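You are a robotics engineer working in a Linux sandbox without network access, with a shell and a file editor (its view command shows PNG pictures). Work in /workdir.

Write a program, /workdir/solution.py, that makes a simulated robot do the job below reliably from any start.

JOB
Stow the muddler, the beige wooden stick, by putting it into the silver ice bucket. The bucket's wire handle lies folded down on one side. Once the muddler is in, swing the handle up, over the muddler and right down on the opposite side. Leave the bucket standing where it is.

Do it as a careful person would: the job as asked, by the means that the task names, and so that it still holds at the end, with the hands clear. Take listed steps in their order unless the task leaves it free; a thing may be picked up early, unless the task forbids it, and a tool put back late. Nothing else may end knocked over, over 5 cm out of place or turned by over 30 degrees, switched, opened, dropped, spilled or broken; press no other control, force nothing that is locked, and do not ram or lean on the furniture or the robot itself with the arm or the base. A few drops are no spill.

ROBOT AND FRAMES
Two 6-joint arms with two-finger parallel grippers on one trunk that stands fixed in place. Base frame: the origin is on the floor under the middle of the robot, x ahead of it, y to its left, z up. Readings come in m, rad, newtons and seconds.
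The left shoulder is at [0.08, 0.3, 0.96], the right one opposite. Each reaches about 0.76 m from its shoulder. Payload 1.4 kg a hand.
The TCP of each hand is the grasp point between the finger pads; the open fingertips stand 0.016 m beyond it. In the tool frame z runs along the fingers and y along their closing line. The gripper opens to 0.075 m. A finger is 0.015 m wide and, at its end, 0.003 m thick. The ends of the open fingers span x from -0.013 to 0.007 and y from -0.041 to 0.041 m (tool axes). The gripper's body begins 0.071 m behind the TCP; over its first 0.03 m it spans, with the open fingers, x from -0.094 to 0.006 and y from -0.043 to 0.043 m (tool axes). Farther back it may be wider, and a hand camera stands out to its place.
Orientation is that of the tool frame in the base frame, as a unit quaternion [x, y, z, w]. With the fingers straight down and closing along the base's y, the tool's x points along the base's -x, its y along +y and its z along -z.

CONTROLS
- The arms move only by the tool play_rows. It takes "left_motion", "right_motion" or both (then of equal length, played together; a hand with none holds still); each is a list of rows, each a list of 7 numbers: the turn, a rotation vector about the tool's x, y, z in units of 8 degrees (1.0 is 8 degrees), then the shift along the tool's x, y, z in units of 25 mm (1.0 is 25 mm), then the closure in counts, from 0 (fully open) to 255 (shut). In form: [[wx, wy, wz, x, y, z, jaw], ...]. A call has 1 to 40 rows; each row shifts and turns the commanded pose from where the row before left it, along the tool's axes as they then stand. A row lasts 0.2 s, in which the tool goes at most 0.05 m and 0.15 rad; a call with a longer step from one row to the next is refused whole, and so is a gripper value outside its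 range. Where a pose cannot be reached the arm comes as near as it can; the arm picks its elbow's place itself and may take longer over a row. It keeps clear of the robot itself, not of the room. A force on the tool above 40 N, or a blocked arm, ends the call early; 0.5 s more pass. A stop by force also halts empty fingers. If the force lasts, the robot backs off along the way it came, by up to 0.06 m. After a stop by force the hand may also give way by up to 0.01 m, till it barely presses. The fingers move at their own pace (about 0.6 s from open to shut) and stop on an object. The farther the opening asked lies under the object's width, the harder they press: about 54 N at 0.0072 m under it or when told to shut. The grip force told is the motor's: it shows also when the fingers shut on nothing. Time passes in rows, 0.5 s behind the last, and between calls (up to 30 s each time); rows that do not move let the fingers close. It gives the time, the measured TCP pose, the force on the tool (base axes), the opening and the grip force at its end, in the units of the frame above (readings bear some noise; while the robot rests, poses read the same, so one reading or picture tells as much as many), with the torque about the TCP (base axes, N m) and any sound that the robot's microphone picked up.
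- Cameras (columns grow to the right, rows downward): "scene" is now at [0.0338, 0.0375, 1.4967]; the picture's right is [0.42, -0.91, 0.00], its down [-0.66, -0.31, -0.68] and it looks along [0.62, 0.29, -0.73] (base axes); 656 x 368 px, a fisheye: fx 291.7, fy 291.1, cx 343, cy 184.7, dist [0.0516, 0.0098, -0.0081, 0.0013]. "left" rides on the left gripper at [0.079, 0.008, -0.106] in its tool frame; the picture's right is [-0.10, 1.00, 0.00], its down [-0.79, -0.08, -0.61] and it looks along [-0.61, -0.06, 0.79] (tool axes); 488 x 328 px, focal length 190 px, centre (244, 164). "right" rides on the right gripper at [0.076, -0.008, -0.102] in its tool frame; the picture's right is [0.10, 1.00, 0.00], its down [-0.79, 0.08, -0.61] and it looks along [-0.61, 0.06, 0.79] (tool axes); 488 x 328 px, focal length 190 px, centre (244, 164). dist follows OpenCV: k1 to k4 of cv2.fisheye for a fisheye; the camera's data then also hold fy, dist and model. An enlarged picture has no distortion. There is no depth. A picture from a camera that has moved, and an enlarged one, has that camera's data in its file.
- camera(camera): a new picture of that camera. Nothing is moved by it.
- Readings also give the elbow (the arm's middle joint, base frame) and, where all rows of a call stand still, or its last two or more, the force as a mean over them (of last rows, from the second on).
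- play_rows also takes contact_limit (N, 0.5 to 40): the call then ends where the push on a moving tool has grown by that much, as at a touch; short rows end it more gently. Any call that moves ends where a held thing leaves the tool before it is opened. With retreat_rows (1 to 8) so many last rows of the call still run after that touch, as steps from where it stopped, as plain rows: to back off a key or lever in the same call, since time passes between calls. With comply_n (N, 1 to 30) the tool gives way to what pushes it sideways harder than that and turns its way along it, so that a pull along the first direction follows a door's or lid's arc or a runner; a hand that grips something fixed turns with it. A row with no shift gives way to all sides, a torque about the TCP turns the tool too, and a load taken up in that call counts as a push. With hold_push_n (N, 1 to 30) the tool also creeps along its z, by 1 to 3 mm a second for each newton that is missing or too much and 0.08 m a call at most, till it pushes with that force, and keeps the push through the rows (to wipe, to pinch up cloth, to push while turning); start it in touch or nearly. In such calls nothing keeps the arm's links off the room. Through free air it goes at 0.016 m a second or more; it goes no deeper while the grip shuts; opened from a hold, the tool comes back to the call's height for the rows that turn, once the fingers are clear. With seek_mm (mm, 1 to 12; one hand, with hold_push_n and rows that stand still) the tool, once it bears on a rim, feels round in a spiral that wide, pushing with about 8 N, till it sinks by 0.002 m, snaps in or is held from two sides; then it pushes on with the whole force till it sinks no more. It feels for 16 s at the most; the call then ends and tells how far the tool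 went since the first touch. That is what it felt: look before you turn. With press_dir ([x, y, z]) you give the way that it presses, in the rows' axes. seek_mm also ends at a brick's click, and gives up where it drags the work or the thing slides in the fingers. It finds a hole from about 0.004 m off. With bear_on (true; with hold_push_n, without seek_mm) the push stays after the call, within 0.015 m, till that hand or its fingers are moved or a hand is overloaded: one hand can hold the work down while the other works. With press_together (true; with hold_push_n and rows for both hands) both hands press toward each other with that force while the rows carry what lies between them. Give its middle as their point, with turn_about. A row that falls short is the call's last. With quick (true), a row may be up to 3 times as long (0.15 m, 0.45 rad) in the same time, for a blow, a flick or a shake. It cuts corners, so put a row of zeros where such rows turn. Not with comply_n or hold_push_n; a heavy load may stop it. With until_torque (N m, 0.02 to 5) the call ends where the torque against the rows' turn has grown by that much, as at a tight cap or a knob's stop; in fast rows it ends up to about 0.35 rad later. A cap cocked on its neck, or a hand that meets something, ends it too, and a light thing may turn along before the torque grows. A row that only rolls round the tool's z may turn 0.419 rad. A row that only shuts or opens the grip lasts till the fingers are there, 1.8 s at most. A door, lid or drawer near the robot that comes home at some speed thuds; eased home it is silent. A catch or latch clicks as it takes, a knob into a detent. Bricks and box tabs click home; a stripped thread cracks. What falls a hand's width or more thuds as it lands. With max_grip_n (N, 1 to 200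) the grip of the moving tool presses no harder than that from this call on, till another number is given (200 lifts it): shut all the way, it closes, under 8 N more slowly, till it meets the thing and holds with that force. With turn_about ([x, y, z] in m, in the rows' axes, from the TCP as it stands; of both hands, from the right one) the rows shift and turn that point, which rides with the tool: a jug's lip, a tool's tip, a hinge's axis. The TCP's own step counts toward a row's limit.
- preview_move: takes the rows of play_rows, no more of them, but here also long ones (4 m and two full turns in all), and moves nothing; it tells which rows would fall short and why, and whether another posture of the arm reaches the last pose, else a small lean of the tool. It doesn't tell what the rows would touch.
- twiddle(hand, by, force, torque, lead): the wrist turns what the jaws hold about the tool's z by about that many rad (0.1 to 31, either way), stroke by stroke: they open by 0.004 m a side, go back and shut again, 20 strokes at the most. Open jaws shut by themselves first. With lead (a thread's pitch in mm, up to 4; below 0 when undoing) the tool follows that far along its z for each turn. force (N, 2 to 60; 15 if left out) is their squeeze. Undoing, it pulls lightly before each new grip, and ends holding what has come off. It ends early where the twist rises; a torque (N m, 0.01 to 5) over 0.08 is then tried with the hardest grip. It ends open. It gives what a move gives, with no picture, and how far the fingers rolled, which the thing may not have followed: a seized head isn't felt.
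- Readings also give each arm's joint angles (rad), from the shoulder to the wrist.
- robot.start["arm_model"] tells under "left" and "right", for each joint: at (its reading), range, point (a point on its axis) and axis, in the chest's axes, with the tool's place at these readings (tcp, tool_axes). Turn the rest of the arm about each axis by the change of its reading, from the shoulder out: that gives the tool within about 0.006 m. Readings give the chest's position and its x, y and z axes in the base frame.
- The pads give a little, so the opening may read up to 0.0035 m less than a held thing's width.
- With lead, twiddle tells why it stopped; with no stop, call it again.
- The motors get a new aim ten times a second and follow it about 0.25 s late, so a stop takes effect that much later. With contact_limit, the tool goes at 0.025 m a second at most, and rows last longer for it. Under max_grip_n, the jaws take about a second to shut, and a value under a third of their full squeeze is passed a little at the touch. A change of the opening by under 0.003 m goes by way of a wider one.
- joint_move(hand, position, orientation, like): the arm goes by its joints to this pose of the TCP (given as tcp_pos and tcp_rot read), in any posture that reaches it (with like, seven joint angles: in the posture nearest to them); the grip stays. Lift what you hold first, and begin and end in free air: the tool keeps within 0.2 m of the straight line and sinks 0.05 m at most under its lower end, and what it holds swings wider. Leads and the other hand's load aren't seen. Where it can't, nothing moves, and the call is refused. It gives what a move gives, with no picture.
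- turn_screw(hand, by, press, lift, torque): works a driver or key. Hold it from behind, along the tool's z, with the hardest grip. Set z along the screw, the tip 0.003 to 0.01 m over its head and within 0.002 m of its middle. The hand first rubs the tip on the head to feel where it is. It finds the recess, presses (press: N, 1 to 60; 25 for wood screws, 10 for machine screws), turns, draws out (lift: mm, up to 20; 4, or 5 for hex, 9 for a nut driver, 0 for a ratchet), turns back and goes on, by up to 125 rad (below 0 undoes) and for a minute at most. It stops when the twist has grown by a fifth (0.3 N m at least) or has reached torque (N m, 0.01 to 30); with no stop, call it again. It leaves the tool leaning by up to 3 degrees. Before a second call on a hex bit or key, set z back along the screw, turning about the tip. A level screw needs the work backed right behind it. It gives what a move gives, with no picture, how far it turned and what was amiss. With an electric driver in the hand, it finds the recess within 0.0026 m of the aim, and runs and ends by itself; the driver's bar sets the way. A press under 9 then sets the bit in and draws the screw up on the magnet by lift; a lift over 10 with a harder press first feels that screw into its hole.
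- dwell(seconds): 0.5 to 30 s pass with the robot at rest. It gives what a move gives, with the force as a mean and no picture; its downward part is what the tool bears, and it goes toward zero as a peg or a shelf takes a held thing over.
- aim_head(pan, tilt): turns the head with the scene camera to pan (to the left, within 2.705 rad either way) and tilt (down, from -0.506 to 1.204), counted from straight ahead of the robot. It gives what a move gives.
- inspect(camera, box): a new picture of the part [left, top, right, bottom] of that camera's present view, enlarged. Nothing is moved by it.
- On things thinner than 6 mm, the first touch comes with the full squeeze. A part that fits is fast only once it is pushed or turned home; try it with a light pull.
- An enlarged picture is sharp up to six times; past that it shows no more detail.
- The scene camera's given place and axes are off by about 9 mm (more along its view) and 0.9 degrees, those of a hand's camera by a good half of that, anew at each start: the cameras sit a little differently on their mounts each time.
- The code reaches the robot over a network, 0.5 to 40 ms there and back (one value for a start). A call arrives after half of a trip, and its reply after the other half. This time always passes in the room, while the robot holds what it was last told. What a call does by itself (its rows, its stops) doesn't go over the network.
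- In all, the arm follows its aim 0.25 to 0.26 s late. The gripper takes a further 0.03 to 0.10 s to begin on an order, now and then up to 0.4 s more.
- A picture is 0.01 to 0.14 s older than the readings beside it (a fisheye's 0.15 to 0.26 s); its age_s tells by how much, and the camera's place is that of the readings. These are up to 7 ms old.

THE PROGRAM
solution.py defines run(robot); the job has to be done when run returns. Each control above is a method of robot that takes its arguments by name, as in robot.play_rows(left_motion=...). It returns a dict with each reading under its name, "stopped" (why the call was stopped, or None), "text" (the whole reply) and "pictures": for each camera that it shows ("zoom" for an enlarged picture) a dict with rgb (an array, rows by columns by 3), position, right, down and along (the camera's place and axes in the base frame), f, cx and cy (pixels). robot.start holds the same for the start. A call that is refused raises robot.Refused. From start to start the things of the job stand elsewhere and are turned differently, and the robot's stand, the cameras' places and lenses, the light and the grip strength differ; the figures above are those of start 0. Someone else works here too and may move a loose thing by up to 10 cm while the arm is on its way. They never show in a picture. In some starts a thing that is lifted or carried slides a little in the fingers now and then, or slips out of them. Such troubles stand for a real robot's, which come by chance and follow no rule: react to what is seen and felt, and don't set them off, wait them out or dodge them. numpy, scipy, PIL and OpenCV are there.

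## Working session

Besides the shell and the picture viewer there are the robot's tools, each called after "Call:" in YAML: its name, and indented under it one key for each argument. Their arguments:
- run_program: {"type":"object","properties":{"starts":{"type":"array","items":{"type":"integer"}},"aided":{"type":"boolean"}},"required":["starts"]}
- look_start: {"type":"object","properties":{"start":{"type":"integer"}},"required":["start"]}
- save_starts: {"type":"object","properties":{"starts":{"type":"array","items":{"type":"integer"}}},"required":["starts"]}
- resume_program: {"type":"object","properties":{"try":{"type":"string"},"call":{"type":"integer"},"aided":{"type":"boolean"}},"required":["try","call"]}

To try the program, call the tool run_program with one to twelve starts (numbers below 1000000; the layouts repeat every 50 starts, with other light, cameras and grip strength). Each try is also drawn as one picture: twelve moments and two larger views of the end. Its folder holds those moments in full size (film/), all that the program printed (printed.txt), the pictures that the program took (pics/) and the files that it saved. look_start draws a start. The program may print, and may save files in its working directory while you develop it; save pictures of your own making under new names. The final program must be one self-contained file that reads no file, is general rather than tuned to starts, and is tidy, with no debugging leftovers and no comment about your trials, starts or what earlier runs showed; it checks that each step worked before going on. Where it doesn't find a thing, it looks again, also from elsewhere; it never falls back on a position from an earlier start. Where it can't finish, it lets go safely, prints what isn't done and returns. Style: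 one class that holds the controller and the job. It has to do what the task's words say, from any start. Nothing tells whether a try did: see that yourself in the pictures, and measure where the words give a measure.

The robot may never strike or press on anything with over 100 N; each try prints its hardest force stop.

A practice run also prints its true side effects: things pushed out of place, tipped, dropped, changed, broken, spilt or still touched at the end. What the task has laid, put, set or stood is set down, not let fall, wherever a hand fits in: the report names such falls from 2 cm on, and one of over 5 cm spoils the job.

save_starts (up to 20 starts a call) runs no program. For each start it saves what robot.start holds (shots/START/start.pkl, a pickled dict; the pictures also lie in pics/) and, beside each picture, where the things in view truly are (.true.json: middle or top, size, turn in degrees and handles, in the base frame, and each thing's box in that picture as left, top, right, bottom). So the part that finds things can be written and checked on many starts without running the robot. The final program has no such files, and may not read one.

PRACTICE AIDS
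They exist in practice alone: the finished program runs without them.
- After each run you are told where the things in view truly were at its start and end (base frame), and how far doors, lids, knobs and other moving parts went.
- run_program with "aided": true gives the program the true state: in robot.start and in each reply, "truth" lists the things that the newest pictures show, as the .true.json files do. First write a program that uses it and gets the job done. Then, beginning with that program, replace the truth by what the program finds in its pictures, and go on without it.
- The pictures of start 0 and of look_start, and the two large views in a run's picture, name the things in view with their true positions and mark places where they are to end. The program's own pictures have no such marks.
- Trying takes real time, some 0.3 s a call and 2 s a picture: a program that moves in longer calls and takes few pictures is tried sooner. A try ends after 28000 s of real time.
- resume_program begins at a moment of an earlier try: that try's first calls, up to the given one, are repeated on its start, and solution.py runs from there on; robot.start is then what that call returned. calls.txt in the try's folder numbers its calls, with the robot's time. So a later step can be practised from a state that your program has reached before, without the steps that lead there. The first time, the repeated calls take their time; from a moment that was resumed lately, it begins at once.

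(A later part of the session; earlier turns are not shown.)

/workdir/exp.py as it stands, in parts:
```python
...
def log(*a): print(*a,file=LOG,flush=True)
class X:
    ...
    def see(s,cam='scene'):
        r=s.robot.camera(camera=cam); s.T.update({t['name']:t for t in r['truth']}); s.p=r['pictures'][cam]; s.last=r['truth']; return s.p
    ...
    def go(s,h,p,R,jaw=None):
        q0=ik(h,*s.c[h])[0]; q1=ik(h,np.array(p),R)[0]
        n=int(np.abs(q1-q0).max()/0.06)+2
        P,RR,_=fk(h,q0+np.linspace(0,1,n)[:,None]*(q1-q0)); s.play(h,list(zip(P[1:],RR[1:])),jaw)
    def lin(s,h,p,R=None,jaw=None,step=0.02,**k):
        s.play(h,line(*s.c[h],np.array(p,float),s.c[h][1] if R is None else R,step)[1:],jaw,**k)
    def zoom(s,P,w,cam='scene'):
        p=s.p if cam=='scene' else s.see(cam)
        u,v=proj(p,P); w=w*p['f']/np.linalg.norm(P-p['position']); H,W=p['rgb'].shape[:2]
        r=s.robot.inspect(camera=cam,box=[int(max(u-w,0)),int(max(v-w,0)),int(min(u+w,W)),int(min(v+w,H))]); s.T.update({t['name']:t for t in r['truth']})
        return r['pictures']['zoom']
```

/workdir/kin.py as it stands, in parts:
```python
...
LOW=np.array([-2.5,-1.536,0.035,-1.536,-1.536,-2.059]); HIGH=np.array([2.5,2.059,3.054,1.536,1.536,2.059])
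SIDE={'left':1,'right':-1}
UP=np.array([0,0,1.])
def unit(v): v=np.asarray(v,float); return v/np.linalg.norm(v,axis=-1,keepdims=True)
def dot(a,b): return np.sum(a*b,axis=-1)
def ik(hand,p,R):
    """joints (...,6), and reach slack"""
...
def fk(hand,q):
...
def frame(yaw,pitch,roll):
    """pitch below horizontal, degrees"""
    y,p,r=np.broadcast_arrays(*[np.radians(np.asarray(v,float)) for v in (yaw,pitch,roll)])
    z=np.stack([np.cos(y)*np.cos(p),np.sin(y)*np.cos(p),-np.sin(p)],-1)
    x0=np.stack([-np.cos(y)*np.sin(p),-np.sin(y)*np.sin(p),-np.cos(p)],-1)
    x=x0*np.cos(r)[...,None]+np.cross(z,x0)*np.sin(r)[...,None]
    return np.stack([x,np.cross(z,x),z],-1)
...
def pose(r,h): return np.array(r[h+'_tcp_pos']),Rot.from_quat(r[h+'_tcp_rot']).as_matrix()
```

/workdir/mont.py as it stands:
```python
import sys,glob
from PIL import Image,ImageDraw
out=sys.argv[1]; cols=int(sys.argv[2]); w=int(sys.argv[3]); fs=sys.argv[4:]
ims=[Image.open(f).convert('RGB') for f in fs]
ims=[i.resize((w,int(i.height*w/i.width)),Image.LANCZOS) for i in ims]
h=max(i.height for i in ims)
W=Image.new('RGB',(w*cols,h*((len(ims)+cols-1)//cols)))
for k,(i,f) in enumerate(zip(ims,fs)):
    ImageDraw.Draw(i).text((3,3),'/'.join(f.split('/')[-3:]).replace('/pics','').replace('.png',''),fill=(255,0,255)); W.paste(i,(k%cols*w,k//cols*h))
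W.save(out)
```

View /workdir/pics/a.png

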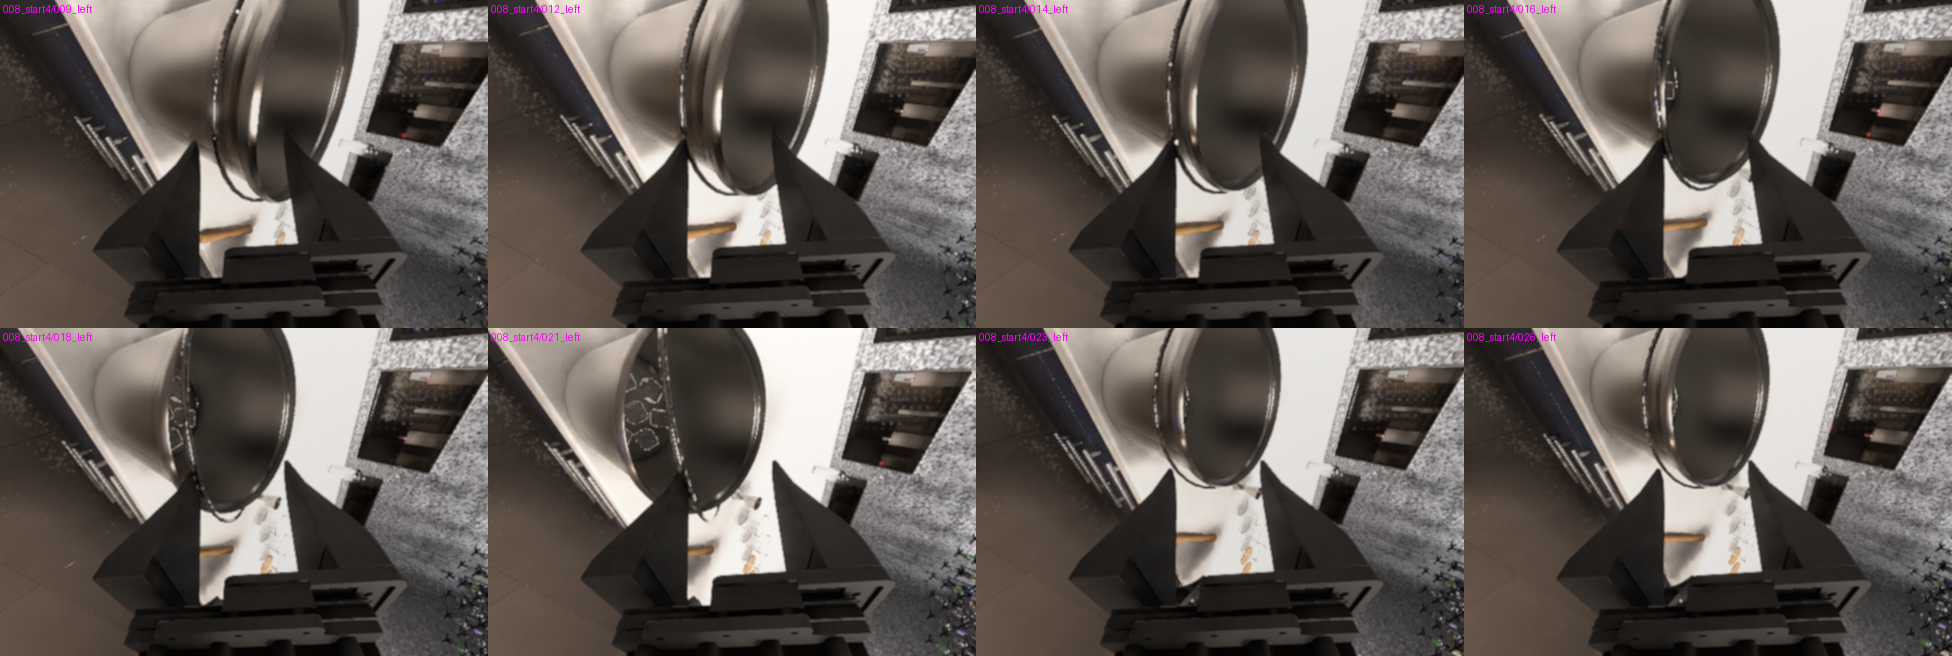

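```bash
cd /workdir; cat kin.py exp.py > solution.py; cat >> solution.py <<'E'
def run(robot):
    x=X(robot); robot.aim_head(pan=0.1,tilt=0.85); sp=x.see(); h='right'
    H=x.T['ice bucket handle']; C=np.array(H['pivot'])
    x.zoom(C+[0,0,-0.06],0.14)
    x.zoom(C+[0,0.095,0.0],0.04); x.zoom(C+[0,-0.095,0.0],0.04)
    x.zoom(np.array(x.T['muddler']['centre']),0.12)
    x.go(h,[0.36,-0.3,1.0],frame(0,60,0))
    d=unit([C[0]-0.08,C[1]+0.3,0]); yaw=np.degrees(np.arctan2(d[1],d[0]))
    for z in (1.0,0.9):
        R=frame(yaw,0,-90); p=np.array([*(C[:2]-d[:2]*0.2),z])
        x.go(h,p+[0,0,0.05],R,0); x.lin(h,p)
        x.zoom(C+[0,0,-0.07],0.17,h)
        n=np.cross(UP,d)
        x.zoom(C+n*0.095,0.04,h); x.zoom(C-n*0.095,0.04,h)
    x.zoom(x.c[h][0],0.06,h)
E
```

```text
(no output)
```

Call:
run_program:
  starts: [0]
  aided: true

```text
start 0: the program ran to its end; ended at 15 s after 25 calls; force stops 0; side effects: none; picture: runs/009_start0/film.png
truly, at the start (base frame, m): muddler middle [0.555, -0.191, 0.834], turned 97.0 degrees; ice bucket middle [0.579, 0.13, 0.915], turned -50.0 degrees; ice bucket handle middle [0.53, 0.09, 0.987], turned to 93.0 degrees (shut 93.0, open -93.0); jigger middle [0.78, -0.285, 0.864], turned -90.0 degrees; top tool unit drawer middle [0.73, -0.172, 0.692], slid to 0.0 (shut 0.0, open 0.475); garnish dish middle [0.795, 0.28, 0.835], turned -88.0 degrees; tumbler middle [0.795, -0.4, 0.866], turned -90.0 degrees; shot glass middle [0.785, 0.48, 0.85], turned -90.0 degrees; bar spoon middle [0.755, -0.014, 0.824], turned -88.0 degrees
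truly, at the end (base frame, m): muddler middle [0.555, -0.191, 0.834], turned 97.0 degrees; ice bucket middle [0.579, 0.13, 0.915], turned -50.0 degrees; ice bucket handle middle [0.53, 0.09, 0.987], turned to 93.0 degrees (shut 93.0, open -93.0); bar spoon middle [0.755, -0.014, 0.824], turned -88.0 degrees; garnish dish middle [0.795, 0.28, 0.835], turned -88.0 degrees; top tool unit drawer middle [0.73, -0.172, 0.692], slid to 0.0 (shut 0.0, open 0.475); shot glass middle [0.785, 0.48, 0.85], turned -90.0 degrees
truly, parts that move: ice bucket handle turns from 93 (shut) to -93 (open) degrees: 93 at the start, 93 to 93 on the way, 93 at the end; top tool unit drawer slides from 0 (shut) to 475 (open) mm: 0 at the start, 0 to 0 on the way, 0 at the end
```

```bash
cd /workdir; d=$(ls -d runs/* | tail -1); cat $d/log.txt; python3 mont.py pics/a.png 4 490 $(ls $d/pics/*zoom.png | head -8)
```

```text
right hand out of reach, approached as far as the arm can: row 2 (row 2: joint 4 at its end (1 is at the shoulder); short by 0.018 m and 0.0 rad)
```

View /workdir/pics/a.png

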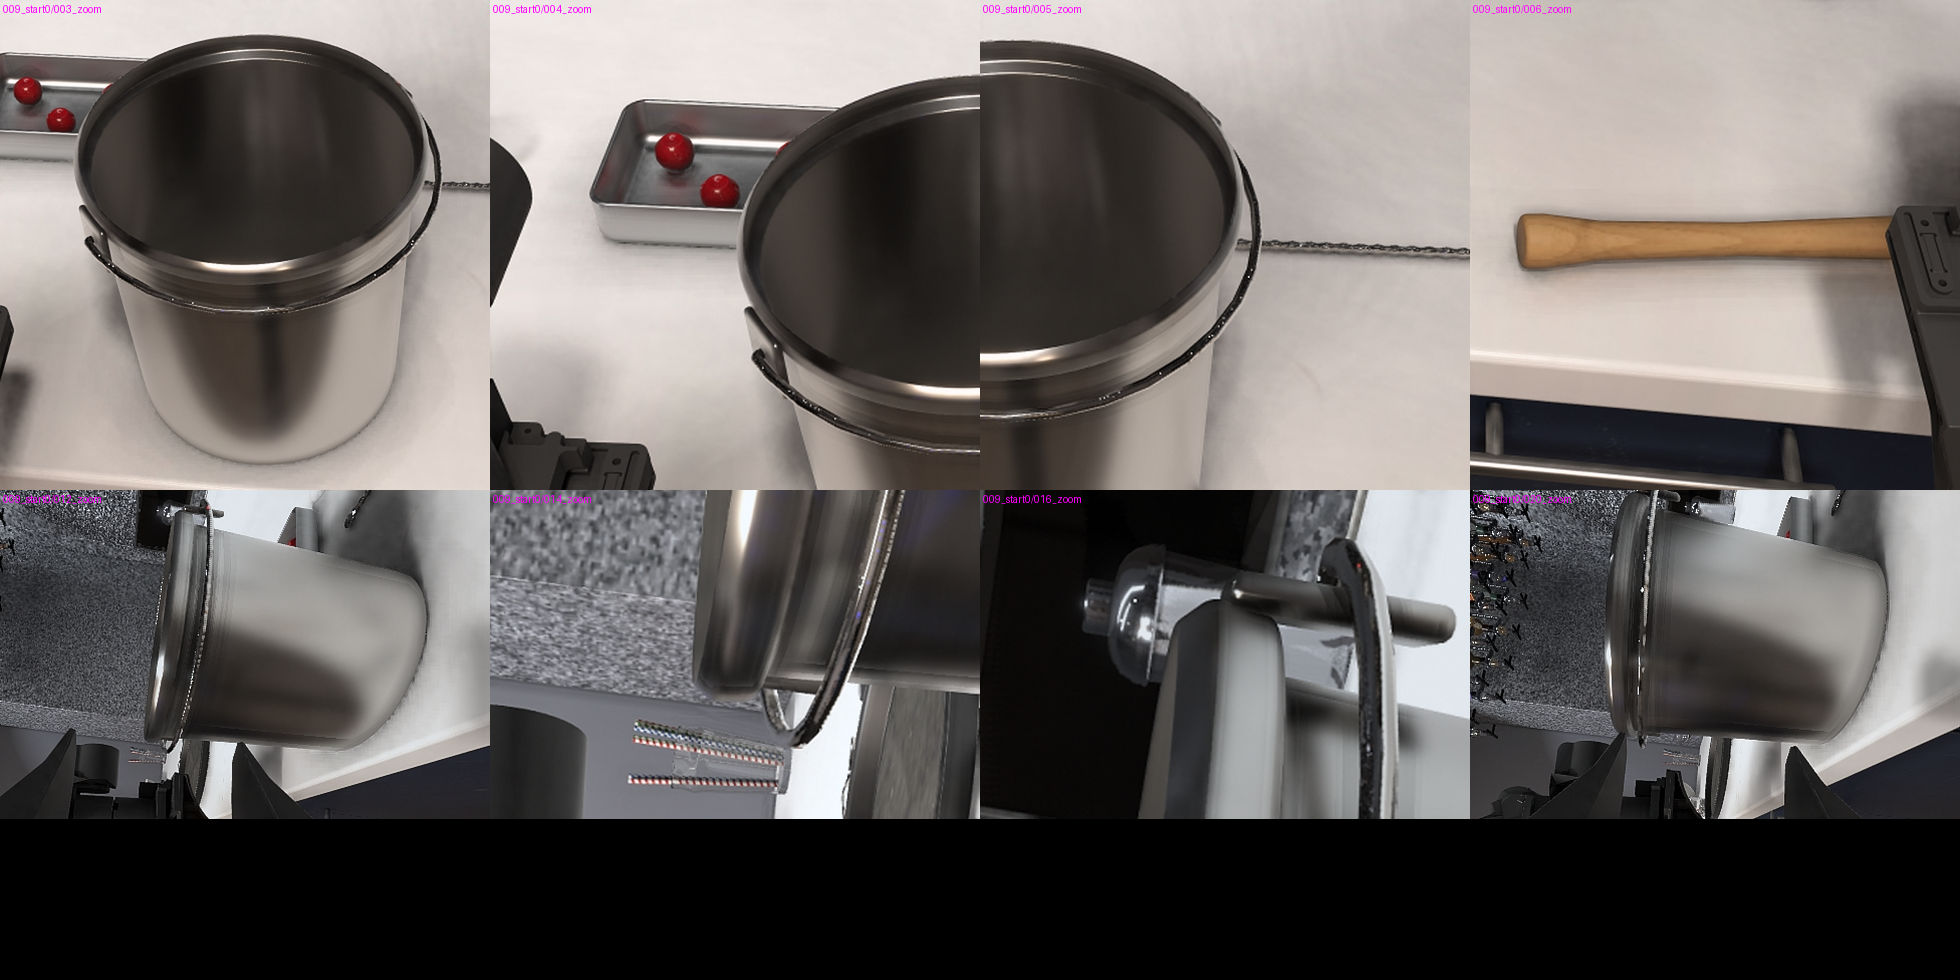

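```bash
cd /workdir; cat > plan.py <<'E'
from kin import *
import json
def truth(s):
    T={}
    for c in ['left','right','scene']:
        for t in json.load(open(f'shots/{s}/pics/000_{c}.true.json'))['things']: T[t['name']]=t
    return T
def hand_points(gap):
    g=gap/2; pts=[]
    for z,xl,th in ((0.004,-0.018,0.006),(-0.012,-0.03,0.01),(-0.033,-0.052,0.015),(-0.056,-0.094,0.02),(-0.07,-0.094,0.02)):
        for x in np.linspace(xl,0.006,int((0.006-xl)/0.025)+2):
            pts+= [(x,s*(g+th),z) for s in (-1,1)]
    pts+=[(x,y,z) for x in (-0.094,-0.06,-0.027,0.006) for y in (-0.044,0,0.044) for z in (-0.075,-0.095)]
    pts+=[(-0.044+0.03*np.cos(a),0.03*np.sin(a),z) for a in np.arange(6)*np.pi/3 for z in (-0.12,-0.15,-0.18)]
    pts+=[(x,0,-0.113) for x in (0.015,0.035,0.055)]
    pts+=[(0.086+dx,y,-0.115+dz) for dx,dz in ((0.016,0),(-0.016,0),(0,0.016),(0,-0.016)) for y in (-0.018,0.018)]
    return np.array(pts)
def seg_dist(P,A,B):
    d=B-A; t=np.clip(dot(P-A,d)/dot(d,d),0,1); return np.linalg.norm(P-A-t[...,None]*d,axis=-1)
def bucket_dist(P,B):
    r=np.hypot(P[...,0]-B[0],P[...,1]-B[1]); z=P[...,2]-B[2]
    t=np.clip(((r-0.072)*0.018+z*0.186)/(0.018**2+0.186**2),0,1)
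    return np.hypot(r-0.072-0.018*t,z-0.186*t)-0.004
def arm_points(hand,q):
    J=fk(hand,q)[2]; E,P,W=J[...,1,:],J[...,2,:],J[...,3,:]
    return np.stack([W,P]+[P+(E-P)*t for t in (0.2,0.4,0.6)],-2)
RW=0.101
def swing_frames(C,e,th,al,psi,gam,flip):
    a=np.cross(UP,e); c=lambda v: np.cos(v)[...,None]; s=lambda v: np.sin(v)[...,None]
    th,al,psi,gam=np.broadcast_arrays(*[np.radians(v) for v in (th,al,psi,gam)])
    u=s(th)*e+c(th)*UP; b=-c(th)*e+s(th)*UP; m=c(al)*a+s(al)*u; t=-s(al)*a+c(al)*u
    f=-m*c(psi)-b*s(psi); y=flip*(b*c(psi)-m*s(psi)); z=f*c(gam)+t*s(gam)
    return C+RW*m,np.stack([np.cross(y,z),y,z],-1),u
THETA=np.array([93,80,67,55,43,30,15,0,-15,-30,-42,-52,-60,-68])
PSI=np.arange(-140,61,10.); GAM=np.arange(-60,61,12.)
def plan_swing(B,e,verbose=False):
    C=B+[0,0,0.17]; a=np.cross(UP,e); out=[]
    psi,gam=[v.ravel() for v in np.meshgrid(PSI,GAM,indexing='ij')]
    near=(np.abs(psi[:,None]-psi)<=20)&(np.abs(gam[:,None]-gam)<=12)
    for hand in SIDE:
      for al in (30,45,60,75,90,105,120,135,150):
        for flip in (1,-1):
            cost=None; back=[]; Q=[]
            for k,th in enumerate(THETA):
                W,R,u=swing_frames(C,e,th,al,psi,gam,flip)
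                gap=np.interp(th,[43,80],[0.012,0.06]); depth=np.interp(th,[55,80],[0.014,0.004])
                g=np.array([-0.004,-flip*(gap/2-0.002)*(th>45),0.016-depth])
                p=W-R@g; q,slack=ik(hand,p,R)
                mg=np.minimum(np.minimum(q-LOW,HIGH-q).min(-1),slack*8)
                ok=mg>0.08
                if th>40: ok&=(psi>=-20)&(psi<=50)
                if th>70: ok&=(psi>=-10)&(np.abs(gam)<=48)
                if cost is not None: ok&=(near&np.isfinite(cost)).any(1)
                i=np.flatnonzero(ok); c=np.full(len(psi),np.inf)
                if len(i)==0: break
                hp=hand_points(gap); P=p[i,None]+np.einsum('nij,kj->nki',R[i],hp)
                room=np.clip((0.016-hp[:,2])*0.12,0,0.012)
                cl=(bucket_dist(P,B)-room).min(1)
                cl=np.minimum(cl,bucket_dist(arm_points(hand,q[i]),B).min(1)-0.05)
                d=P[:,hp[:,2]<-0.03]-C; x=d@a; y=np.maximum(d@u[0],0); rr=np.hypot(x,y)+1e-9
                wire=np.linalg.norm(d-RW*(x[...,None]*a+y[...,None]*u[0])/rr[...,None],axis=-1).min(1)-0.012
                cl=np.minimum(cl,wire)
                c[i]=np.where(cl>0,0.03/mg[i]+0.3*np.exp(-cl/0.004)+(th>70)*((gam[i]/30)**2+((psi[i]-20)/40)**2)*0.6,np.inf)
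                if cost is not None:
                    step=((q[i,None]-Q[-1][None])**2).sum(-1)
                    tot=np.where(near[i]&(step<0.35),cost+2*step,np.inf); b=np.zeros(len(psi),int); b[i]=tot.argmin(1); c[i]+=tot.min(1); back.append(b)
                if not np.isfinite(c).any(): break
                cost=c; Q.append(q)
                if th<=-30:
                    j=[cost.argmin()]
                    for b in back[::-1]: j.append(b[j[-1]])
                    j=j[::-1]
                    out.append((cost.min()+0.25*(th+68)+6*(1/np.sin(np.radians(al))-1),hand,al,flip,th,psi[j],gam[j],np.array([Q[n][m] for n,m in enumerate(j)])))
    out.sort(key=lambda o:o[0]); return out
if __name__=='__main__':
    import time
    np.set_printoptions(precision=2,suppress=True,linewidth=200)
    for s in range(40):
        T=truth(s); b=T['ice bucket']; B=np.array([*b['centre'][:2],0.82]); az=np.radians(b['yaw']-90); e=np.array([np.cos(az),np.sin(az),0])
        t=time.time(); o=plan_swing(B,e)
        print(s,B[:2],(b['yaw']+90)%360-180,'%.1fs'%(time.time()-t),*( ['%.1f'%o[0][0],*o[0][1:5],o[0][5][[0,4,7,-1]],o[0][6][[0,4,7,-1]],np.ptp(o[0][7],axis=0)] if o else ['NONE']))
E
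python3 plan.py
```

```text
0 [0.58 0.13] -140.0 1.7s 1.9 left 105 1 -68 [  30.  -10.  -60. -140.] [-12. -12. -24. -24.] [0.34 0.37 0.32 0.59 0.26 0.33]
1 [0.6  0.11] -177.0 1.9s 1.6 left 90 1 -68 [  30.  -10.  -60. -140.] [  0.   0. -12. -12.] [0.29 0.48 0.67 0.7  0.42 0.31]
2 [0.49 0.02] 78.0 1.0s 1.9 left 75 -1 -68 [  30.  -10.  -60. -140.] [12. 12. 12. 12.] [0.37 0.42 0.53 0.23 0.42 0.17]
3 [0.58 0.08] -121.0 1.4s 2.5 right 90 1 -68 [  30.  -10.  -70. -140.] [  0. -24. -24. -24.] [0.3  0.65 0.84 0.58 0.65 0.32]
4 [0.57 0.09] -180.0 1.9s 1.5 left 90 1 -68 [  30.  -10.  -60. -140.] [  0.   0. -12. -12.] [0.31 0.46 0.59 0.75 0.44 0.32]
5 [0.57 0.  ] -177.0 2.1s 1.7 right 90 -1 -68 [  30.  -10.  -60. -140.] [ 0. 12. 24. 24.] [0.36 0.47 0.5  0.64 0.68 0.36]
6 [0.58 0.19] -131.0 1.6s 1.8 left 105 1 -68 [  30.  -10.  -60. -140.] [-12. -12. -12. -12.] [0.34 0.48 0.62 0.33 0.43 0.22]
7 [ 0.58 -0.06] 114.0 1.7s 2.1 left 90 -1 -68 [  20.  -20.  -70. -140.] [ 0. 12. 24. 24.] [0.37 0.52 0.68 0.5  0.75 0.33]
8 [0.61 0.16] -170.0 1.9s 1.6 left 90 1 -68 [  30.  -10.  -60. -140.] [  0.   0. -12. -12.] [0.31 0.45 0.6  0.74 0.44 0.33]
9 [0.58 0.08] -135.0 1.8s 2.2 left 105 1 -68 [  20.  -10.  -60. -140.] [-12. -24. -24. -24.] [0.37 0.43 0.43 0.33 0.49 0.25]
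10 [0.58 0.1 ] -134.0 1.7s 2.1 left 105 1 -68 [  20.  -10.  -60. -140.] [-12. -24. -24. -24.] [0.38 0.42 0.4  0.35 0.49 0.26]
11 [0.59 0.14] 174.0 1.9s 1.6 left 90 1 -68 [  30.  -10.  -60. -140.] [  0.   0. -12. -12.] [0.23 0.58 0.73 0.73 0.4  0.18]
12 [0.61 0.08] 170.0 1.9s 1.7 left 90 1 -68 [  30.  -10.  -60. -140.] [  0.   0. -12. -12.] [0.21 0.6  0.85 0.65 0.38 0.18]
13 [0.61 0.06] 160.0 1.8s 1.9 left 90 1 -68 [  30.  -10.  -60. -140.] [  0.   0. -12. -12.] [0.14 0.66 0.96 0.71 0.33 0.09]
14 [0.61 0.03] 105.0 0.9s 2.2 left 75 -1 -68 [  30.  -10.  -60. -130.] [12. 12. 24. 36.] [0.33 0.38 0.53 0.46 0.49 0.22]
15 [0.61 0.15] 85.0 0.5s 2.7 left 75 -1 -68 [  20.  -10.  -50. -130.] [24. 36. 36. 36.] [0.38 0.3  0.33 0.19 0.48 0.34]
16 [0.59 0.21] -162.0 1.6s 1.5 left 90 1 -68 [  30.  -10.  -60. -140.] [  0.   0. -12. -12.] [0.34 0.4  0.49 0.83 0.45 0.39]
17 [0.62 0.13] -169.0 1.6s 1.7 left 90 1 -68 [  30.  -10.  -60. -140.] [  0. -12. -24. -24.] [0.37 0.45 0.45 0.66 0.69 0.38]
18 [0.61 0.08] 176.0 1.4s 1.7 left 90 1 -68 [  30.  -10.  -60. -140.] [  0.   0. -12. -12.] [0.25 0.54 0.76 0.67 0.41 0.24]
19 [0.58 0.21] 152.0 1.0s 1.5 left 90 -1 -68 [  30.  -10.  -60. -140.] [ 0.  0. 12. 12.] [0.31 0.5  0.59 0.78 0.45 0.28]
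20 [0.6  0.14] -175.0 1.8s 1.5 left 90 1 -68 [  30.  -10.  -60. -140.] [  0.   0. -12. -12.] [0.29 0.49 0.64 0.72 0.43 0.29]
21 [0.56 0.2 ] -104.0 1.3s 2.6 left 105 1 -68 [  30.  -10.  -60. -140.] [-24. -24. -24. -24.] [0.36 0.31 0.24 0.19 0.36 0.17]
22 [ 0.61 -0.01] -176.0 2.0s 1.9 right 90 -1 -68 [  30.  -10.  -70. -140.] [ 0. 24. 24. 24.] [0.33 0.57 0.61 0.65 0.67 0.34]
23 [0.62 0.05] 161.0 1.8s 2.0 left 90 1 -68 [  30.  -10.  -70. -140.] [  0.   0.   0. -12.] [0.15 0.66 0.98 0.56 0.34 0.11]
24 [0.57 0.15] 103.0 1.2s 1.8 left 75 -1 -68 [  30.  -10.  -60. -140.] [12. 12. 12. 12.] [0.34 0.49 0.63 0.34 0.44 0.22]
25 [0.64 0.15] -104.0 1.0s 3.7 left 120 1 -68 [ 30.  20. -10. -50.] [-24. -36. -36. -36.] [0.61 0.39 0.33 0.33 0.93 1.2 ]
26 [0.64 0.02] 123.0 1.2s 2.3 left 90 -1 -68 [  30.  -10.  -70. -140.] [12. 36. 36. 36.] [0.35 0.58 0.66 0.53 0.69 0.35]
27 [0.62 0.01] -150.0 1.0s 2.6 left 105 1 -68 [  20.  -20.  -70. -130.] [-12. -24. -24. -36.] [0.36 0.45 0.7  0.34 0.45 0.26]
28 [0.61 0.06] -178.0 2.1s 1.7 left 90 1 -68 [  30.  -10.  -60. -140.] [  0. -12. -24. -24.] [0.35 0.49 0.55 0.63 0.68 0.33]
29 [0.59 0.1 ] -79.0 1.0s 3.4 right 120 1 -68 [ 20. -20. -50. -60.] [-12. -12. -36. -60.] [0.54 0.24 0.45 0.6  0.93 1.38]
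30 [0.62 0.21] 126.0 1.4s 1.8 left 75 -1 -68 [  30.  -10.  -70. -140.] [12. 12. 12. 24.] [0.27 0.5  0.56 0.5  0.34 0.22]
31 [0.65 0.09] -28.0 0.3s 8.9 right 135 1 -68 [ 10.  10.   0. -20.] [-48. -48. -48. -48.] [0.26 0.52 0.77 0.41 0.35 2.46]
32 [0.6  0.17] 154.0 2.0s 1.6 left 90 -1 -68 [  30.  -10.  -60. -140.] [ 0.  0. 12. 12.] [0.24 0.57 0.72 0.72 0.4  0.2 ]
33 [0.57 0.17] 149.0 2.0s 1.6 left 90 -1 -68 [  30.  -10.  -60. -140.] [ 0.  0. 12. 12.] [0.29 0.52 0.62 0.76 0.44 0.26]
34 [0.64 0.2 ] -168.0 1.4s 1.7 left 90 1 -68 [  30.  -10.  -60. -140.] [  0.   0. -12. -12.] [0.27 0.5  0.72 0.68 0.42 0.29]
35 [0.63 0.17] -162.0 1.0s 1.7 left 90 1 -68 [  30.  -10.  -60. -140.] [  0. -12. -24. -24.] [0.38 0.43 0.39 0.69 0.69 0.41]
36 [0.6  0.14] -178.0 1.2s 1.5 left 90 1 -68 [  30.  -10.  -60. -140.] [  0.   0. -12. -12.] [0.28 0.51 0.67 0.72 0.42 0.26]
37 [0.57 0.08] 174.0 1.6s 1.5 left 90 1 -68 [  30.  -10.  -60. -140.] [  0.   0. -12. -12.] [0.27 0.52 0.68 0.72 0.42 0.25]
38 [0.6  0.12] -179.0 1.5s 1.5 left 90 1 -68 [  30.  -10.  -60. -140.] [  0.   0. -12. -12.] [0.28 0.51 0.67 0.72 0.42 0.27]
39 [0.56 0.08] -180.0 1.8s 1.5 left 90 1 -68 [  30.  -10.  -60. -140.] [  0.   0. -12. -12.] [0.32 0.45 0.55 0.78 0.45 0.34]
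```

```bash
cd /workdir; cat > plan2.py <<'E'
from plan import *
def stick_frames(d,ref,spin,sig,flip):
    """d: toward foot; ref: unit, perpendicular to d; tool z = cos sig d + sin sig (ref spun about d)"""
    c=lambda v: np.cos(np.radians(v))[...,None]; s=lambda v: np.sin(np.radians(v))[...,None]
    n=ref*c(spin)+np.cross(d,ref)*s(spin); z=d*c(sig)+n*s(sig); x=np.asarray(flip)[...,None]*(d*s(sig)-n*c(sig))
    return np.stack([x,np.cross(z,x),z],-1)
def mg_(hand,p,R):
    q,slack=ik(hand,p,R); return q,np.minimum(np.minimum(q-LOW,HIGH-q).min(-1),slack*8)
def clear(hand,p,R,q,B,gap,table=True):
    hp=hand_points(gap); P=p[:,None]+np.einsum('nij,kj->nki',R,hp); room=np.clip((0.016-hp[:,2])*0.12,0,0.012)
    cl=np.minimum((bucket_dist(P,B)-room).min(1),bucket_dist(arm_points(hand,q),B).min(1)-0.05)
    return np.minimum(cl,(P[...,2]-B[2]-room).min(1))
def places(hand,B,sig,flip,lam=35,G=0.185):
    phi,om=[v.ravel() for v in np.meshgrid(np.arange(0,360,15.),np.arange(0,360,15.))]
    f=np.stack([np.cos(np.radians(phi)),np.sin(np.radians(phi)),0*phi],-1); l=np.radians(lam)
    d=f*np.sin(l)-UP*np.cos(l); ref=-f*np.cos(l)-UP*np.sin(l)
    R=stick_frames(d,ref,om,sig+0*om,flip); p=B+f*0.046+UP*0.036-G*d
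    q,mg=mg_(hand,p,R); q2,mg2=mg_(hand,p+UP*0.06,R); q3,mg3=mg_(hand,p+UP*0.18,R)
    i=np.flatnonzero(np.minimum(mg,mg2)>0.08)
    if not len(i): return []
    cl=clear(hand,p[i],R[i],q[i],B,0.04)
    return [(round(c,3),phi[j],om[j],round(mg[j],2),round(mg3[j],2),q[j]) for j,c in zip(i,cl) if c>0]
def picks(hand,B,M,yaw,sig,flip):
    out=[]
    for end in (0,180):
        a=np.radians(yaw+end); d=np.array([np.cos(a),np.sin(a),0]); rho=np.arange(-30,31,5.)
        R=stick_frames(d,-UP,rho,sig+0*rho,flip); p=np.tile(M-d*0.082+UP*0.006,(len(rho),1))
        q,mg=mg_(hand,p,R); q2,mg2=mg_(hand,p+UP*0.04,R); i=np.flatnonzero(np.minimum(mg,mg2)>0.08)
        if len(i):
            cl=clear(hand,p[i]+UP*0.015,R[i],q[i],B+UP*0,0.05)
            out+=[(abs(rho[j]),end) for j,c in zip(i,cl) if c>0.0]
    return sorted(out)
if __name__=='__main__':
  np.set_printoptions(precision=2,suppress=True,linewidth=200)
  for s in range(40):
    T=truth(s); b=T['ice bucket']; B=np.array([*b['centre'][:2],0.82]); m=T['muddler']; M=np.array(m['centre'])
    txt=''
    for hand in ('right','left'):
      for flip in (1,-1):
        for sig in (45,60,75,90,105,120):
            pk=picks(hand,B,M,m['yaw'],sig,flip); pl=places(hand,B,sig,flip)
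            if pk and pl: txt+=f' {hand[0]}{flip*sig}:rho{pk[0][0]:.0f},n{len(pl)},{sum(p[4]>0.08 for p in pl)}'
    print(s,B[:2],M[:2],m['yaw']%180,txt)
  for s in (0,16,26,34):
    T=truth(s); b=T['ice bucket']; B=np.array([*b['centre'][:2],0.82]); print(B)
    for hand in ('right','left'):
      print(hand,[(flip*sig,len(pl),sum(p[4]>0.08 for p in pl)) for flip in (1,-1) for sig in (15,30,45,60,75,90,105,120) for pl in [places(hand,B,sig,flip)] if pl])
E
python3 plan2.py | sed 's/np.int64//g'
```

```text
0 [0.58 0.13] [ 0.56 -0.19] 97.0 
1 [0.6  0.11] [ 0.59 -0.12] 175.0 
2 [0.49 0.02] [ 0.56 -0.21] 49.0 
3 [0.58 0.08] [ 0.61 -0.29] 143.0 
4 [0.57 0.09] [ 0.55 -0.27] 133.0 
5 [0.57 0.  ] [ 0.57 -0.28] 40.0 
6 [0.58 0.19] [ 0.56 -0.22] 124.0 
7 [ 0.58 -0.06] [ 0.63 -0.37] 35.0 
8 [0.61 0.16] [ 0.58 -0.2 ] 112.0 
9 [0.58 0.08] [ 0.56 -0.26] 70.0 
10 [0.58 0.1 ] [ 0.59 -0.2 ] 7.0 
11 [0.59 0.14] [ 0.69 -0.2 ] 2.0 
12 [0.61 0.08] [ 0.6  -0.27] 1.0 
13 [0.61 0.06] [ 0.69 -0.2 ] 116.0 
14 [0.61 0.03] [ 0.68 -0.22] 117.0 
15 [0.61 0.15] [ 0.67 -0.17] 55.0 
16 [0.59 0.21] [ 0.56 -0.07] 23.0 
17 [0.62 0.13] [ 0.62 -0.2 ] 128.0 
18 [0.61 0.08] [ 0.62 -0.18] 137.0 
19 [0.58 0.21] [ 0.55 -0.03] 124.0 
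20 [0.6  0.14] [ 0.69 -0.17] 115.0 
21 [0.56 0.2 ] [ 0.66 -0.12] 118.0 
22 [ 0.61 -0.01] [ 0.61 -0.3 ] 30.0 
23 [0.62 0.05] [ 0.61 -0.23] 65.0 
24 [0.57 0.15] [ 0.62 -0.09] 67.0 
25 [0.64 0.15] [ 0.67 -0.2 ] 91.0 
26 [0.64 0.02] [ 0.68 -0.24] 4.0 
27 [0.62 0.01] [ 0.6 -0.3] 82.0 
28 [0.61 0.06] [ 0.55 -0.09] 170.0 
29 [0.59 0.1 ] [ 0.66 -0.14] 83.0 
30 [0.62 0.21] [ 0.63 -0.05] 171.0 
31 [0.65 0.09] [ 0.73 -0.17] 72.0 
32 [0.6  0.17] [ 0.65 -0.11] 125.0 
33 [0.57 0.17] [ 0.55 -0.14] 83.0 
34 [0.64 0.2 ] [ 0.67 -0.01] 159.0 
35 [0.63 0.17] [ 0.69 -0.21] 64.0 
36 [0.6  0.14] [ 0.58 -0.16] 28.0 
37 [0.57 0.08] [ 0.54 -0.29] 104.0 
38 [0.6  0.12] [ 0.6  -0.17] 119.0 
39 [0.56 0.08] [ 0.67 -0.23] 63.0 
[0.58 0.13 0.82]
right [(30, 4, (0)), (45, 6, (4))]
left [(15, 6, (0)), (30, 8, (5)), (45, 8, (7))]
[0.59 0.21 0.82]
right [(45, 4, (0))]
left [(15, 6, (0)), (30, 8, (5)), (45, 8, (7))]
[0.64 0.02 0.82]
right [(30, 5, (0)), (45, 7, (5))]
left [(15, 2, (0)), (30, 5, (0)), (45, 7, (5))]
[0.64 0.2  0.82]
right [(45, 2, (0))]
left [(15, 5, (0)), (30, 7, (4)), (45, 8, (6))]
```

```bash
cd /workdir; cat kin.py exp.py > solution.py; cat >> solution.py <<'E'
def run(robot):
    x=X(robot); robot.aim_head(pan=-0.2,tilt=0.85); sp=x.see(); h='right'
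    m=x.T['muddler']; M=np.array(m['centre']); a=np.radians(m['yaw']); d=np.array([np.cos(a),np.sin(a),0]); d*=np.sign(d[0])
    yaw=np.degrees(np.arctan2(d[1],d[0])); R=frame(yaw,55,0)
    G=M-d*0.082+UP*0.001; F=M+d*0.1025
    def st(tag,z=False):
        x.see(); m=x.T['muddler']
        if z: x.zoom(np.array(m['centre']),0.15)
        p=pose(x.r,h)[0]
        log(tag,m['centre'],m['yaw'],m['tilt'],m['foot_top_z'],'dist %.4f'%np.linalg.norm(p-m['centre']),p-x.c[h][0],x.r[h+'_force'],x.r[h+'_finger_gap'],x.r[h+'_gripper_force'])
    x.go(h,[0.42,-0.28,0.93],frame(0,70,0)); x.go(h,G+UP*0.06,R,60); x.see(h); x.lin(h,G,step=0.01); st('down',1); x.see(h)
    x.lin(h,G,jaw=255,max_grip_n=15); st('shut')
    for N in (8,4,2,1):
        x.lin(h,G,jaw=255,max_grip_n=N)
        for sl in (10,25,40,55,70,80):
            s=np.radians(sl); x.lin(h,F-0.1845*(d*np.cos(s)-UP*np.sin(s)),step=0.01); st((N,sl),sl==55)
            if sl==25 and x.T['muddler']['foot_top_z'][0]>0.84: break
        x.see(h)
        for sl in [v for v in (70,55,40,25,10,0) if v<sl]:
            s=np.radians(sl); x.lin(h,F-0.1845*(d*np.cos(s)-UP*np.sin(s)),step=0.01)
        st('back')
    x.lin(h,G,jaw=60); x.lin(h,G+UP*0.06); st('rel'); robot.dwell(seconds=3); st('rel')
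E
```

```text
(no output)
```

Call:
run_program:
  starts: [10]
  aided: true

```text
start 10: the program ran to its end; ended at 90 s after 104 calls; force stops 0; side effects: none; picture: runs/010_start10/film.png
truly, at the start (base frame, m): muddler middle [0.589, -0.2, 0.834], turned 7.0 degrees; ice bucket middle [0.581, 0.099, 0.915], turned -44.0 degrees; ice bucket handle middle [0.536, 0.054, 0.987], turned to 93.0 degrees (shut 93.0, open -93.0); jigger middle [0.78, -0.335, 0.864], turned -90.0 degrees; top tool unit drawer middle [0.73, -0.222, 0.692], slid to 0.0 (shut 0.0, open 0.475); garnish dish middle [0.795, 0.23, 0.835], turned -88.0 degrees; shot glass middle [0.785, 0.43, 0.85], turned -90.0 degrees; tumbler middle [0.795, -0.45, 0.866], turned -90.0 degrees; bar spoon middle [0.755, -0.033, 0.824], turned -88.0 degrees; shot glass middle [0.785, 0.51, 0.85], turned -90.0 degrees
truly, at the end (base frame, m): muddler middle [0.552, -0.214, 0.833], turned 3.0 degrees; ice bucket middle [0.581, 0.099, 0.915], turned -44.0 degrees; ice bucket handle middle [0.536, 0.054, 0.987], turned to 93.0 degrees (shut 93.0, open -93.0); top tool unit drawer middle [0.73, -0.222, 0.692], slid to 0.0 (shut 0.0, open 0.475); bar spoon middle [0.755, -0.033, 0.824], turned -88.0 degrees; jigger middle [0.78, -0.335, 0.864], turned -90.0 degrees; second tool unit drawer middle [0.73, -0.222, 0.557], slid to 0.0 (shut 0.0, open 0.475); garnish dish middle [0.795, 0.23, 0.835], turned -88.0 degrees; tumbler middle [0.795, -0.45, 0.866], turned -90.0 degrees; shot glass middle [0.785, 0.43, 0.85], turned -90.0 degrees; shot glass middle [0.785, 0.51, 0.85], turned -90.0 degrees
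truly, parts that move: ice bucket handle turns from 93 (shut) to -93 (open) degrees: 93 at the start, 93 to 93 on the way, 93 at the end; top tool unit drawer slides from 0 (shut) to 475 (open) mm: 0 at the start, 0 to 0 on the way, 0 at the end; second tool unit drawer slides from 0 (shut) to 475 (open) mm: 0 at the start, 0 to 0 on the way, 0 at the end
```

```bash
cd /workdir; d=$(ls -d runs/* | tail -1); cat $d/log.txt; python3 mont.py pics/a.png 4 400 $(ls $d/pics/*zoom.png | head -4) $(ls $d/pics/*right.png | sed -n '2p;3p;5p;7p')
```

```text
down [0.589, -0.2, 0.834] 7.0 0 [0.82, 0.848] dist 0.0794 [ 0.0034 -0.0006  0.0097] [-0.8, -0.2, 4.3] 0.057 0.2
shut [0.59, -0.213, 0.834] 2.0 0 [0.82, 0.848] dist 0.0790 [ 0.0041 -0.0018  0.0094] [-2.4, -0.6, 2.8] 0.0215 13.6
(8, 10) [0.583, -0.214, 0.838] 2.0 3 [0.819, 0.858] dist 0.0799 [-0.0056 -0.0027 -0.0117] [0.8, 0.0, -4.2] 0.0215 11.6
(8, 25) [0.595, -0.211, 0.864] 2.0 18 [0.818, 0.909] dist 0.0831 [-0.0038 -0.0021 -0.0102] [-0.9, -0.6, -2.9] 0.0215 10.8
(8, 40) [0.61, -0.205, 0.891] 2.0 36 [0.819, 0.963] dist 0.0871 [-0.0029 -0.0008 -0.0009] [-8.1, -0.3, -3.0] 0.0212 11.2
(8, 55) [0.632, -0.198, 0.909] 2.0 50 [0.822, 0.997] dist 0.0906 [-0.0023  0.0008  0.0003] [-9.5, -1.3, -4.0] 0.0212 10.8
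right hand out of reach, approached as far as the arm can: row 4 (row 4: the arm can't take that pose from this posture; short by 0.004 m and 0.0 rad)
(8, 70) [0.65, -0.197, 0.907] 2.0 51 [0.819, 0.996] dist 0.1120 [-0.0103  0.0003  0.0069] [-6.5, -0.6, -0.5] 0.0212 11.4
right hand out of reach, approached as far as the arm can: row 1 (row 1: the arm can't take that pose from this posture; short by 0.008 m and 0.0 rad)
(8, 80) [0.653, -0.198, 0.898] 2.0 42 [0.819, 0.977] dist 0.1020 [-0.045  -0.0042 -0.0235] [-2.6, 1.0, -2.7] 0.0215 10.9
back [0.553, -0.215, 0.837] 3.0 3 [0.817, 0.856] dist 0.0784 [-0.0328 -0.0051  0.0079] [-1.6, -1.3, 12.6] 0.0219 11.0
(4, 10) [0.543, -0.217, 0.833] 3.0 1 [0.818, 0.848] dist 0.0780 [-0.0447 -0.0076 -0.0223] [-1.9, -0.6, -1.9] 0.022 6.2
(4, 25) [0.553, -0.214, 0.856] 3.0 13 [0.818, 0.893] dist 0.0809 [-0.0469 -0.0084 -0.0259] [-1.2, -0.1, -3.8] 0.022 5.8
(4, 40) [0.57, -0.21, 0.883] 3.0 30 [0.819, 0.946] dist 0.0851 [-0.0468 -0.0068 -0.0162] [-5.5, -0.6, -2.4] 0.022 5.9
(4, 55) [0.596, -0.204, 0.9] 3.0 44 [0.819, 0.981] dist 0.0890 [-0.0448 -0.0051 -0.0152] [-6.9, -0.3, -3.1] 0.022 6.0
(4, 70) [0.625, -0.198, 0.912] 3.0 57 [0.819, 1.006] dist 0.0920 [-0.0445 -0.0039 -0.0132] [-8.3, -1.0, -3.7] 0.0219 5.5
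(4, 80) [0.651, -0.196, 0.907] 2.0 51 [0.819, 0.995] dist 0.1094 [-0.0411 -0.0031 -0.0045] [-6.5, -1.2, -1.5] 0.0217 6.5
back [0.552, -0.212, 0.838] 4.0 4 [0.817, 0.858] dist 0.0779 [-0.0334 -0.0042  0.0078] [-4.9, -0.9, 13.0] 0.0219 5.7
(2, 10) [0.542, -0.215, 0.833] 4.0 1 [0.818, 0.848] dist 0.0777 [-0.0453 -0.007  -0.0223] [0.4, -0.5, -3.6] 0.0219 5.3
(2, 25) [0.552, -0.212, 0.856] 4.0 13 [0.818, 0.893] dist 0.0807 [-0.0473 -0.0069 -0.0252] [0.1, 0.4, -4.0] 0.0219 5.4
(2, 40) [0.57, -0.208, 0.883] 3.0 31 [0.818, 0.948] dist 0.0850 [-0.0461 -0.0051 -0.0155] [-5.9, -0.9, -2.0] 0.0219 5.2
(2, 55) [0.593, -0.204, 0.9] 3.0 44 [0.819, 0.982] dist 0.0882 [-0.0466 -0.0057 -0.0153] [-7.2, -1.1, -2.3] 0.0219 5.2
(2, 70) [0.623, -0.198, 0.913] 3.0 57 [0.819, 1.006] dist 0.0911 [-0.0451 -0.0045 -0.0126] [-12.6, -1.0, -5.0] 0.0219 4.7
(2, 80) [0.65, -0.196, 0.907] 3.0 51 [0.819, 0.995] dist 0.1093 [-0.0417 -0.0032 -0.0044] [-7.2, -1.1, -1.2] 0.0217 5.6
back [0.552, -0.214, 0.837] 4.0 4 [0.817, 0.858] dist 0.0777 [-0.0331 -0.0046  0.0079] [-3.2, -1.9, 12.7] 0.0215 4.7
(1, 10) [0.542, -0.216, 0.833] 4.0 2 [0.818, 0.848] dist 0.0778 [-0.0455 -0.0073 -0.0224] [-0.2, -0.9, -2.9] 0.0215 5.3
(1, 25) [0.552, -0.213, 0.856] 4.0 14 [0.818, 0.895] dist 0.0809 [-0.0473 -0.0067 -0.0244] [0.5, 0.2, -2.4] 0.0214 5.0
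(1, 40) [0.57, -0.208, 0.883] 3.0 31 [0.818, 0.947] dist 0.0851 [-0.0462 -0.0056 -0.0155] [-3.8, -0.3, -2.1] 0.0214 4.2
(1, 55) [0.594, -0.204, 0.901] 2.0 45 [0.818, 0.984] dist 0.0885 [-0.0451 -0.0054 -0.0136] [-7.8, -0.5, -2.9] 0.0216 4.1
(1, 70) [0.623, -0.199, 0.912] 2.0 57 [0.818, 1.007] dist 0.0916 [-0.0449 -0.0044 -0.0129] [-11.1, -2.1, -4.8] 0.0216 4.2
(1, 80) [0.65, -0.196, 0.907] 1.0 51 [0.818, 0.995] dist 0.1080 [-0.0426 -0.0031 -0.0061] [-9.1, -0.1, -2.2] 0.0218 4.5
back [0.552, -0.214, 0.833] 3.0 0 [0.819, 0.848] dist 0.0721 [-0.0269 -0.0032  0.0096] [-1.7, -1.0, 9.2] 0.0214 2.8
rel [0.552, -0.214, 0.833] 3.0 0 [0.819, 0.848] dist 0.0979 [-0.0449 -0.0018 -0.0219] [0.0, 0.5, -1.7] 0.0572 0.0
rel [0.552, -0.214, 0.833] 3.0 0 [0.819, 0.848] dist 0.0979 [-0.0449 -0.0018 -0.0219] [0.0, 0.5, -1.7] 0.0572 0.0
```

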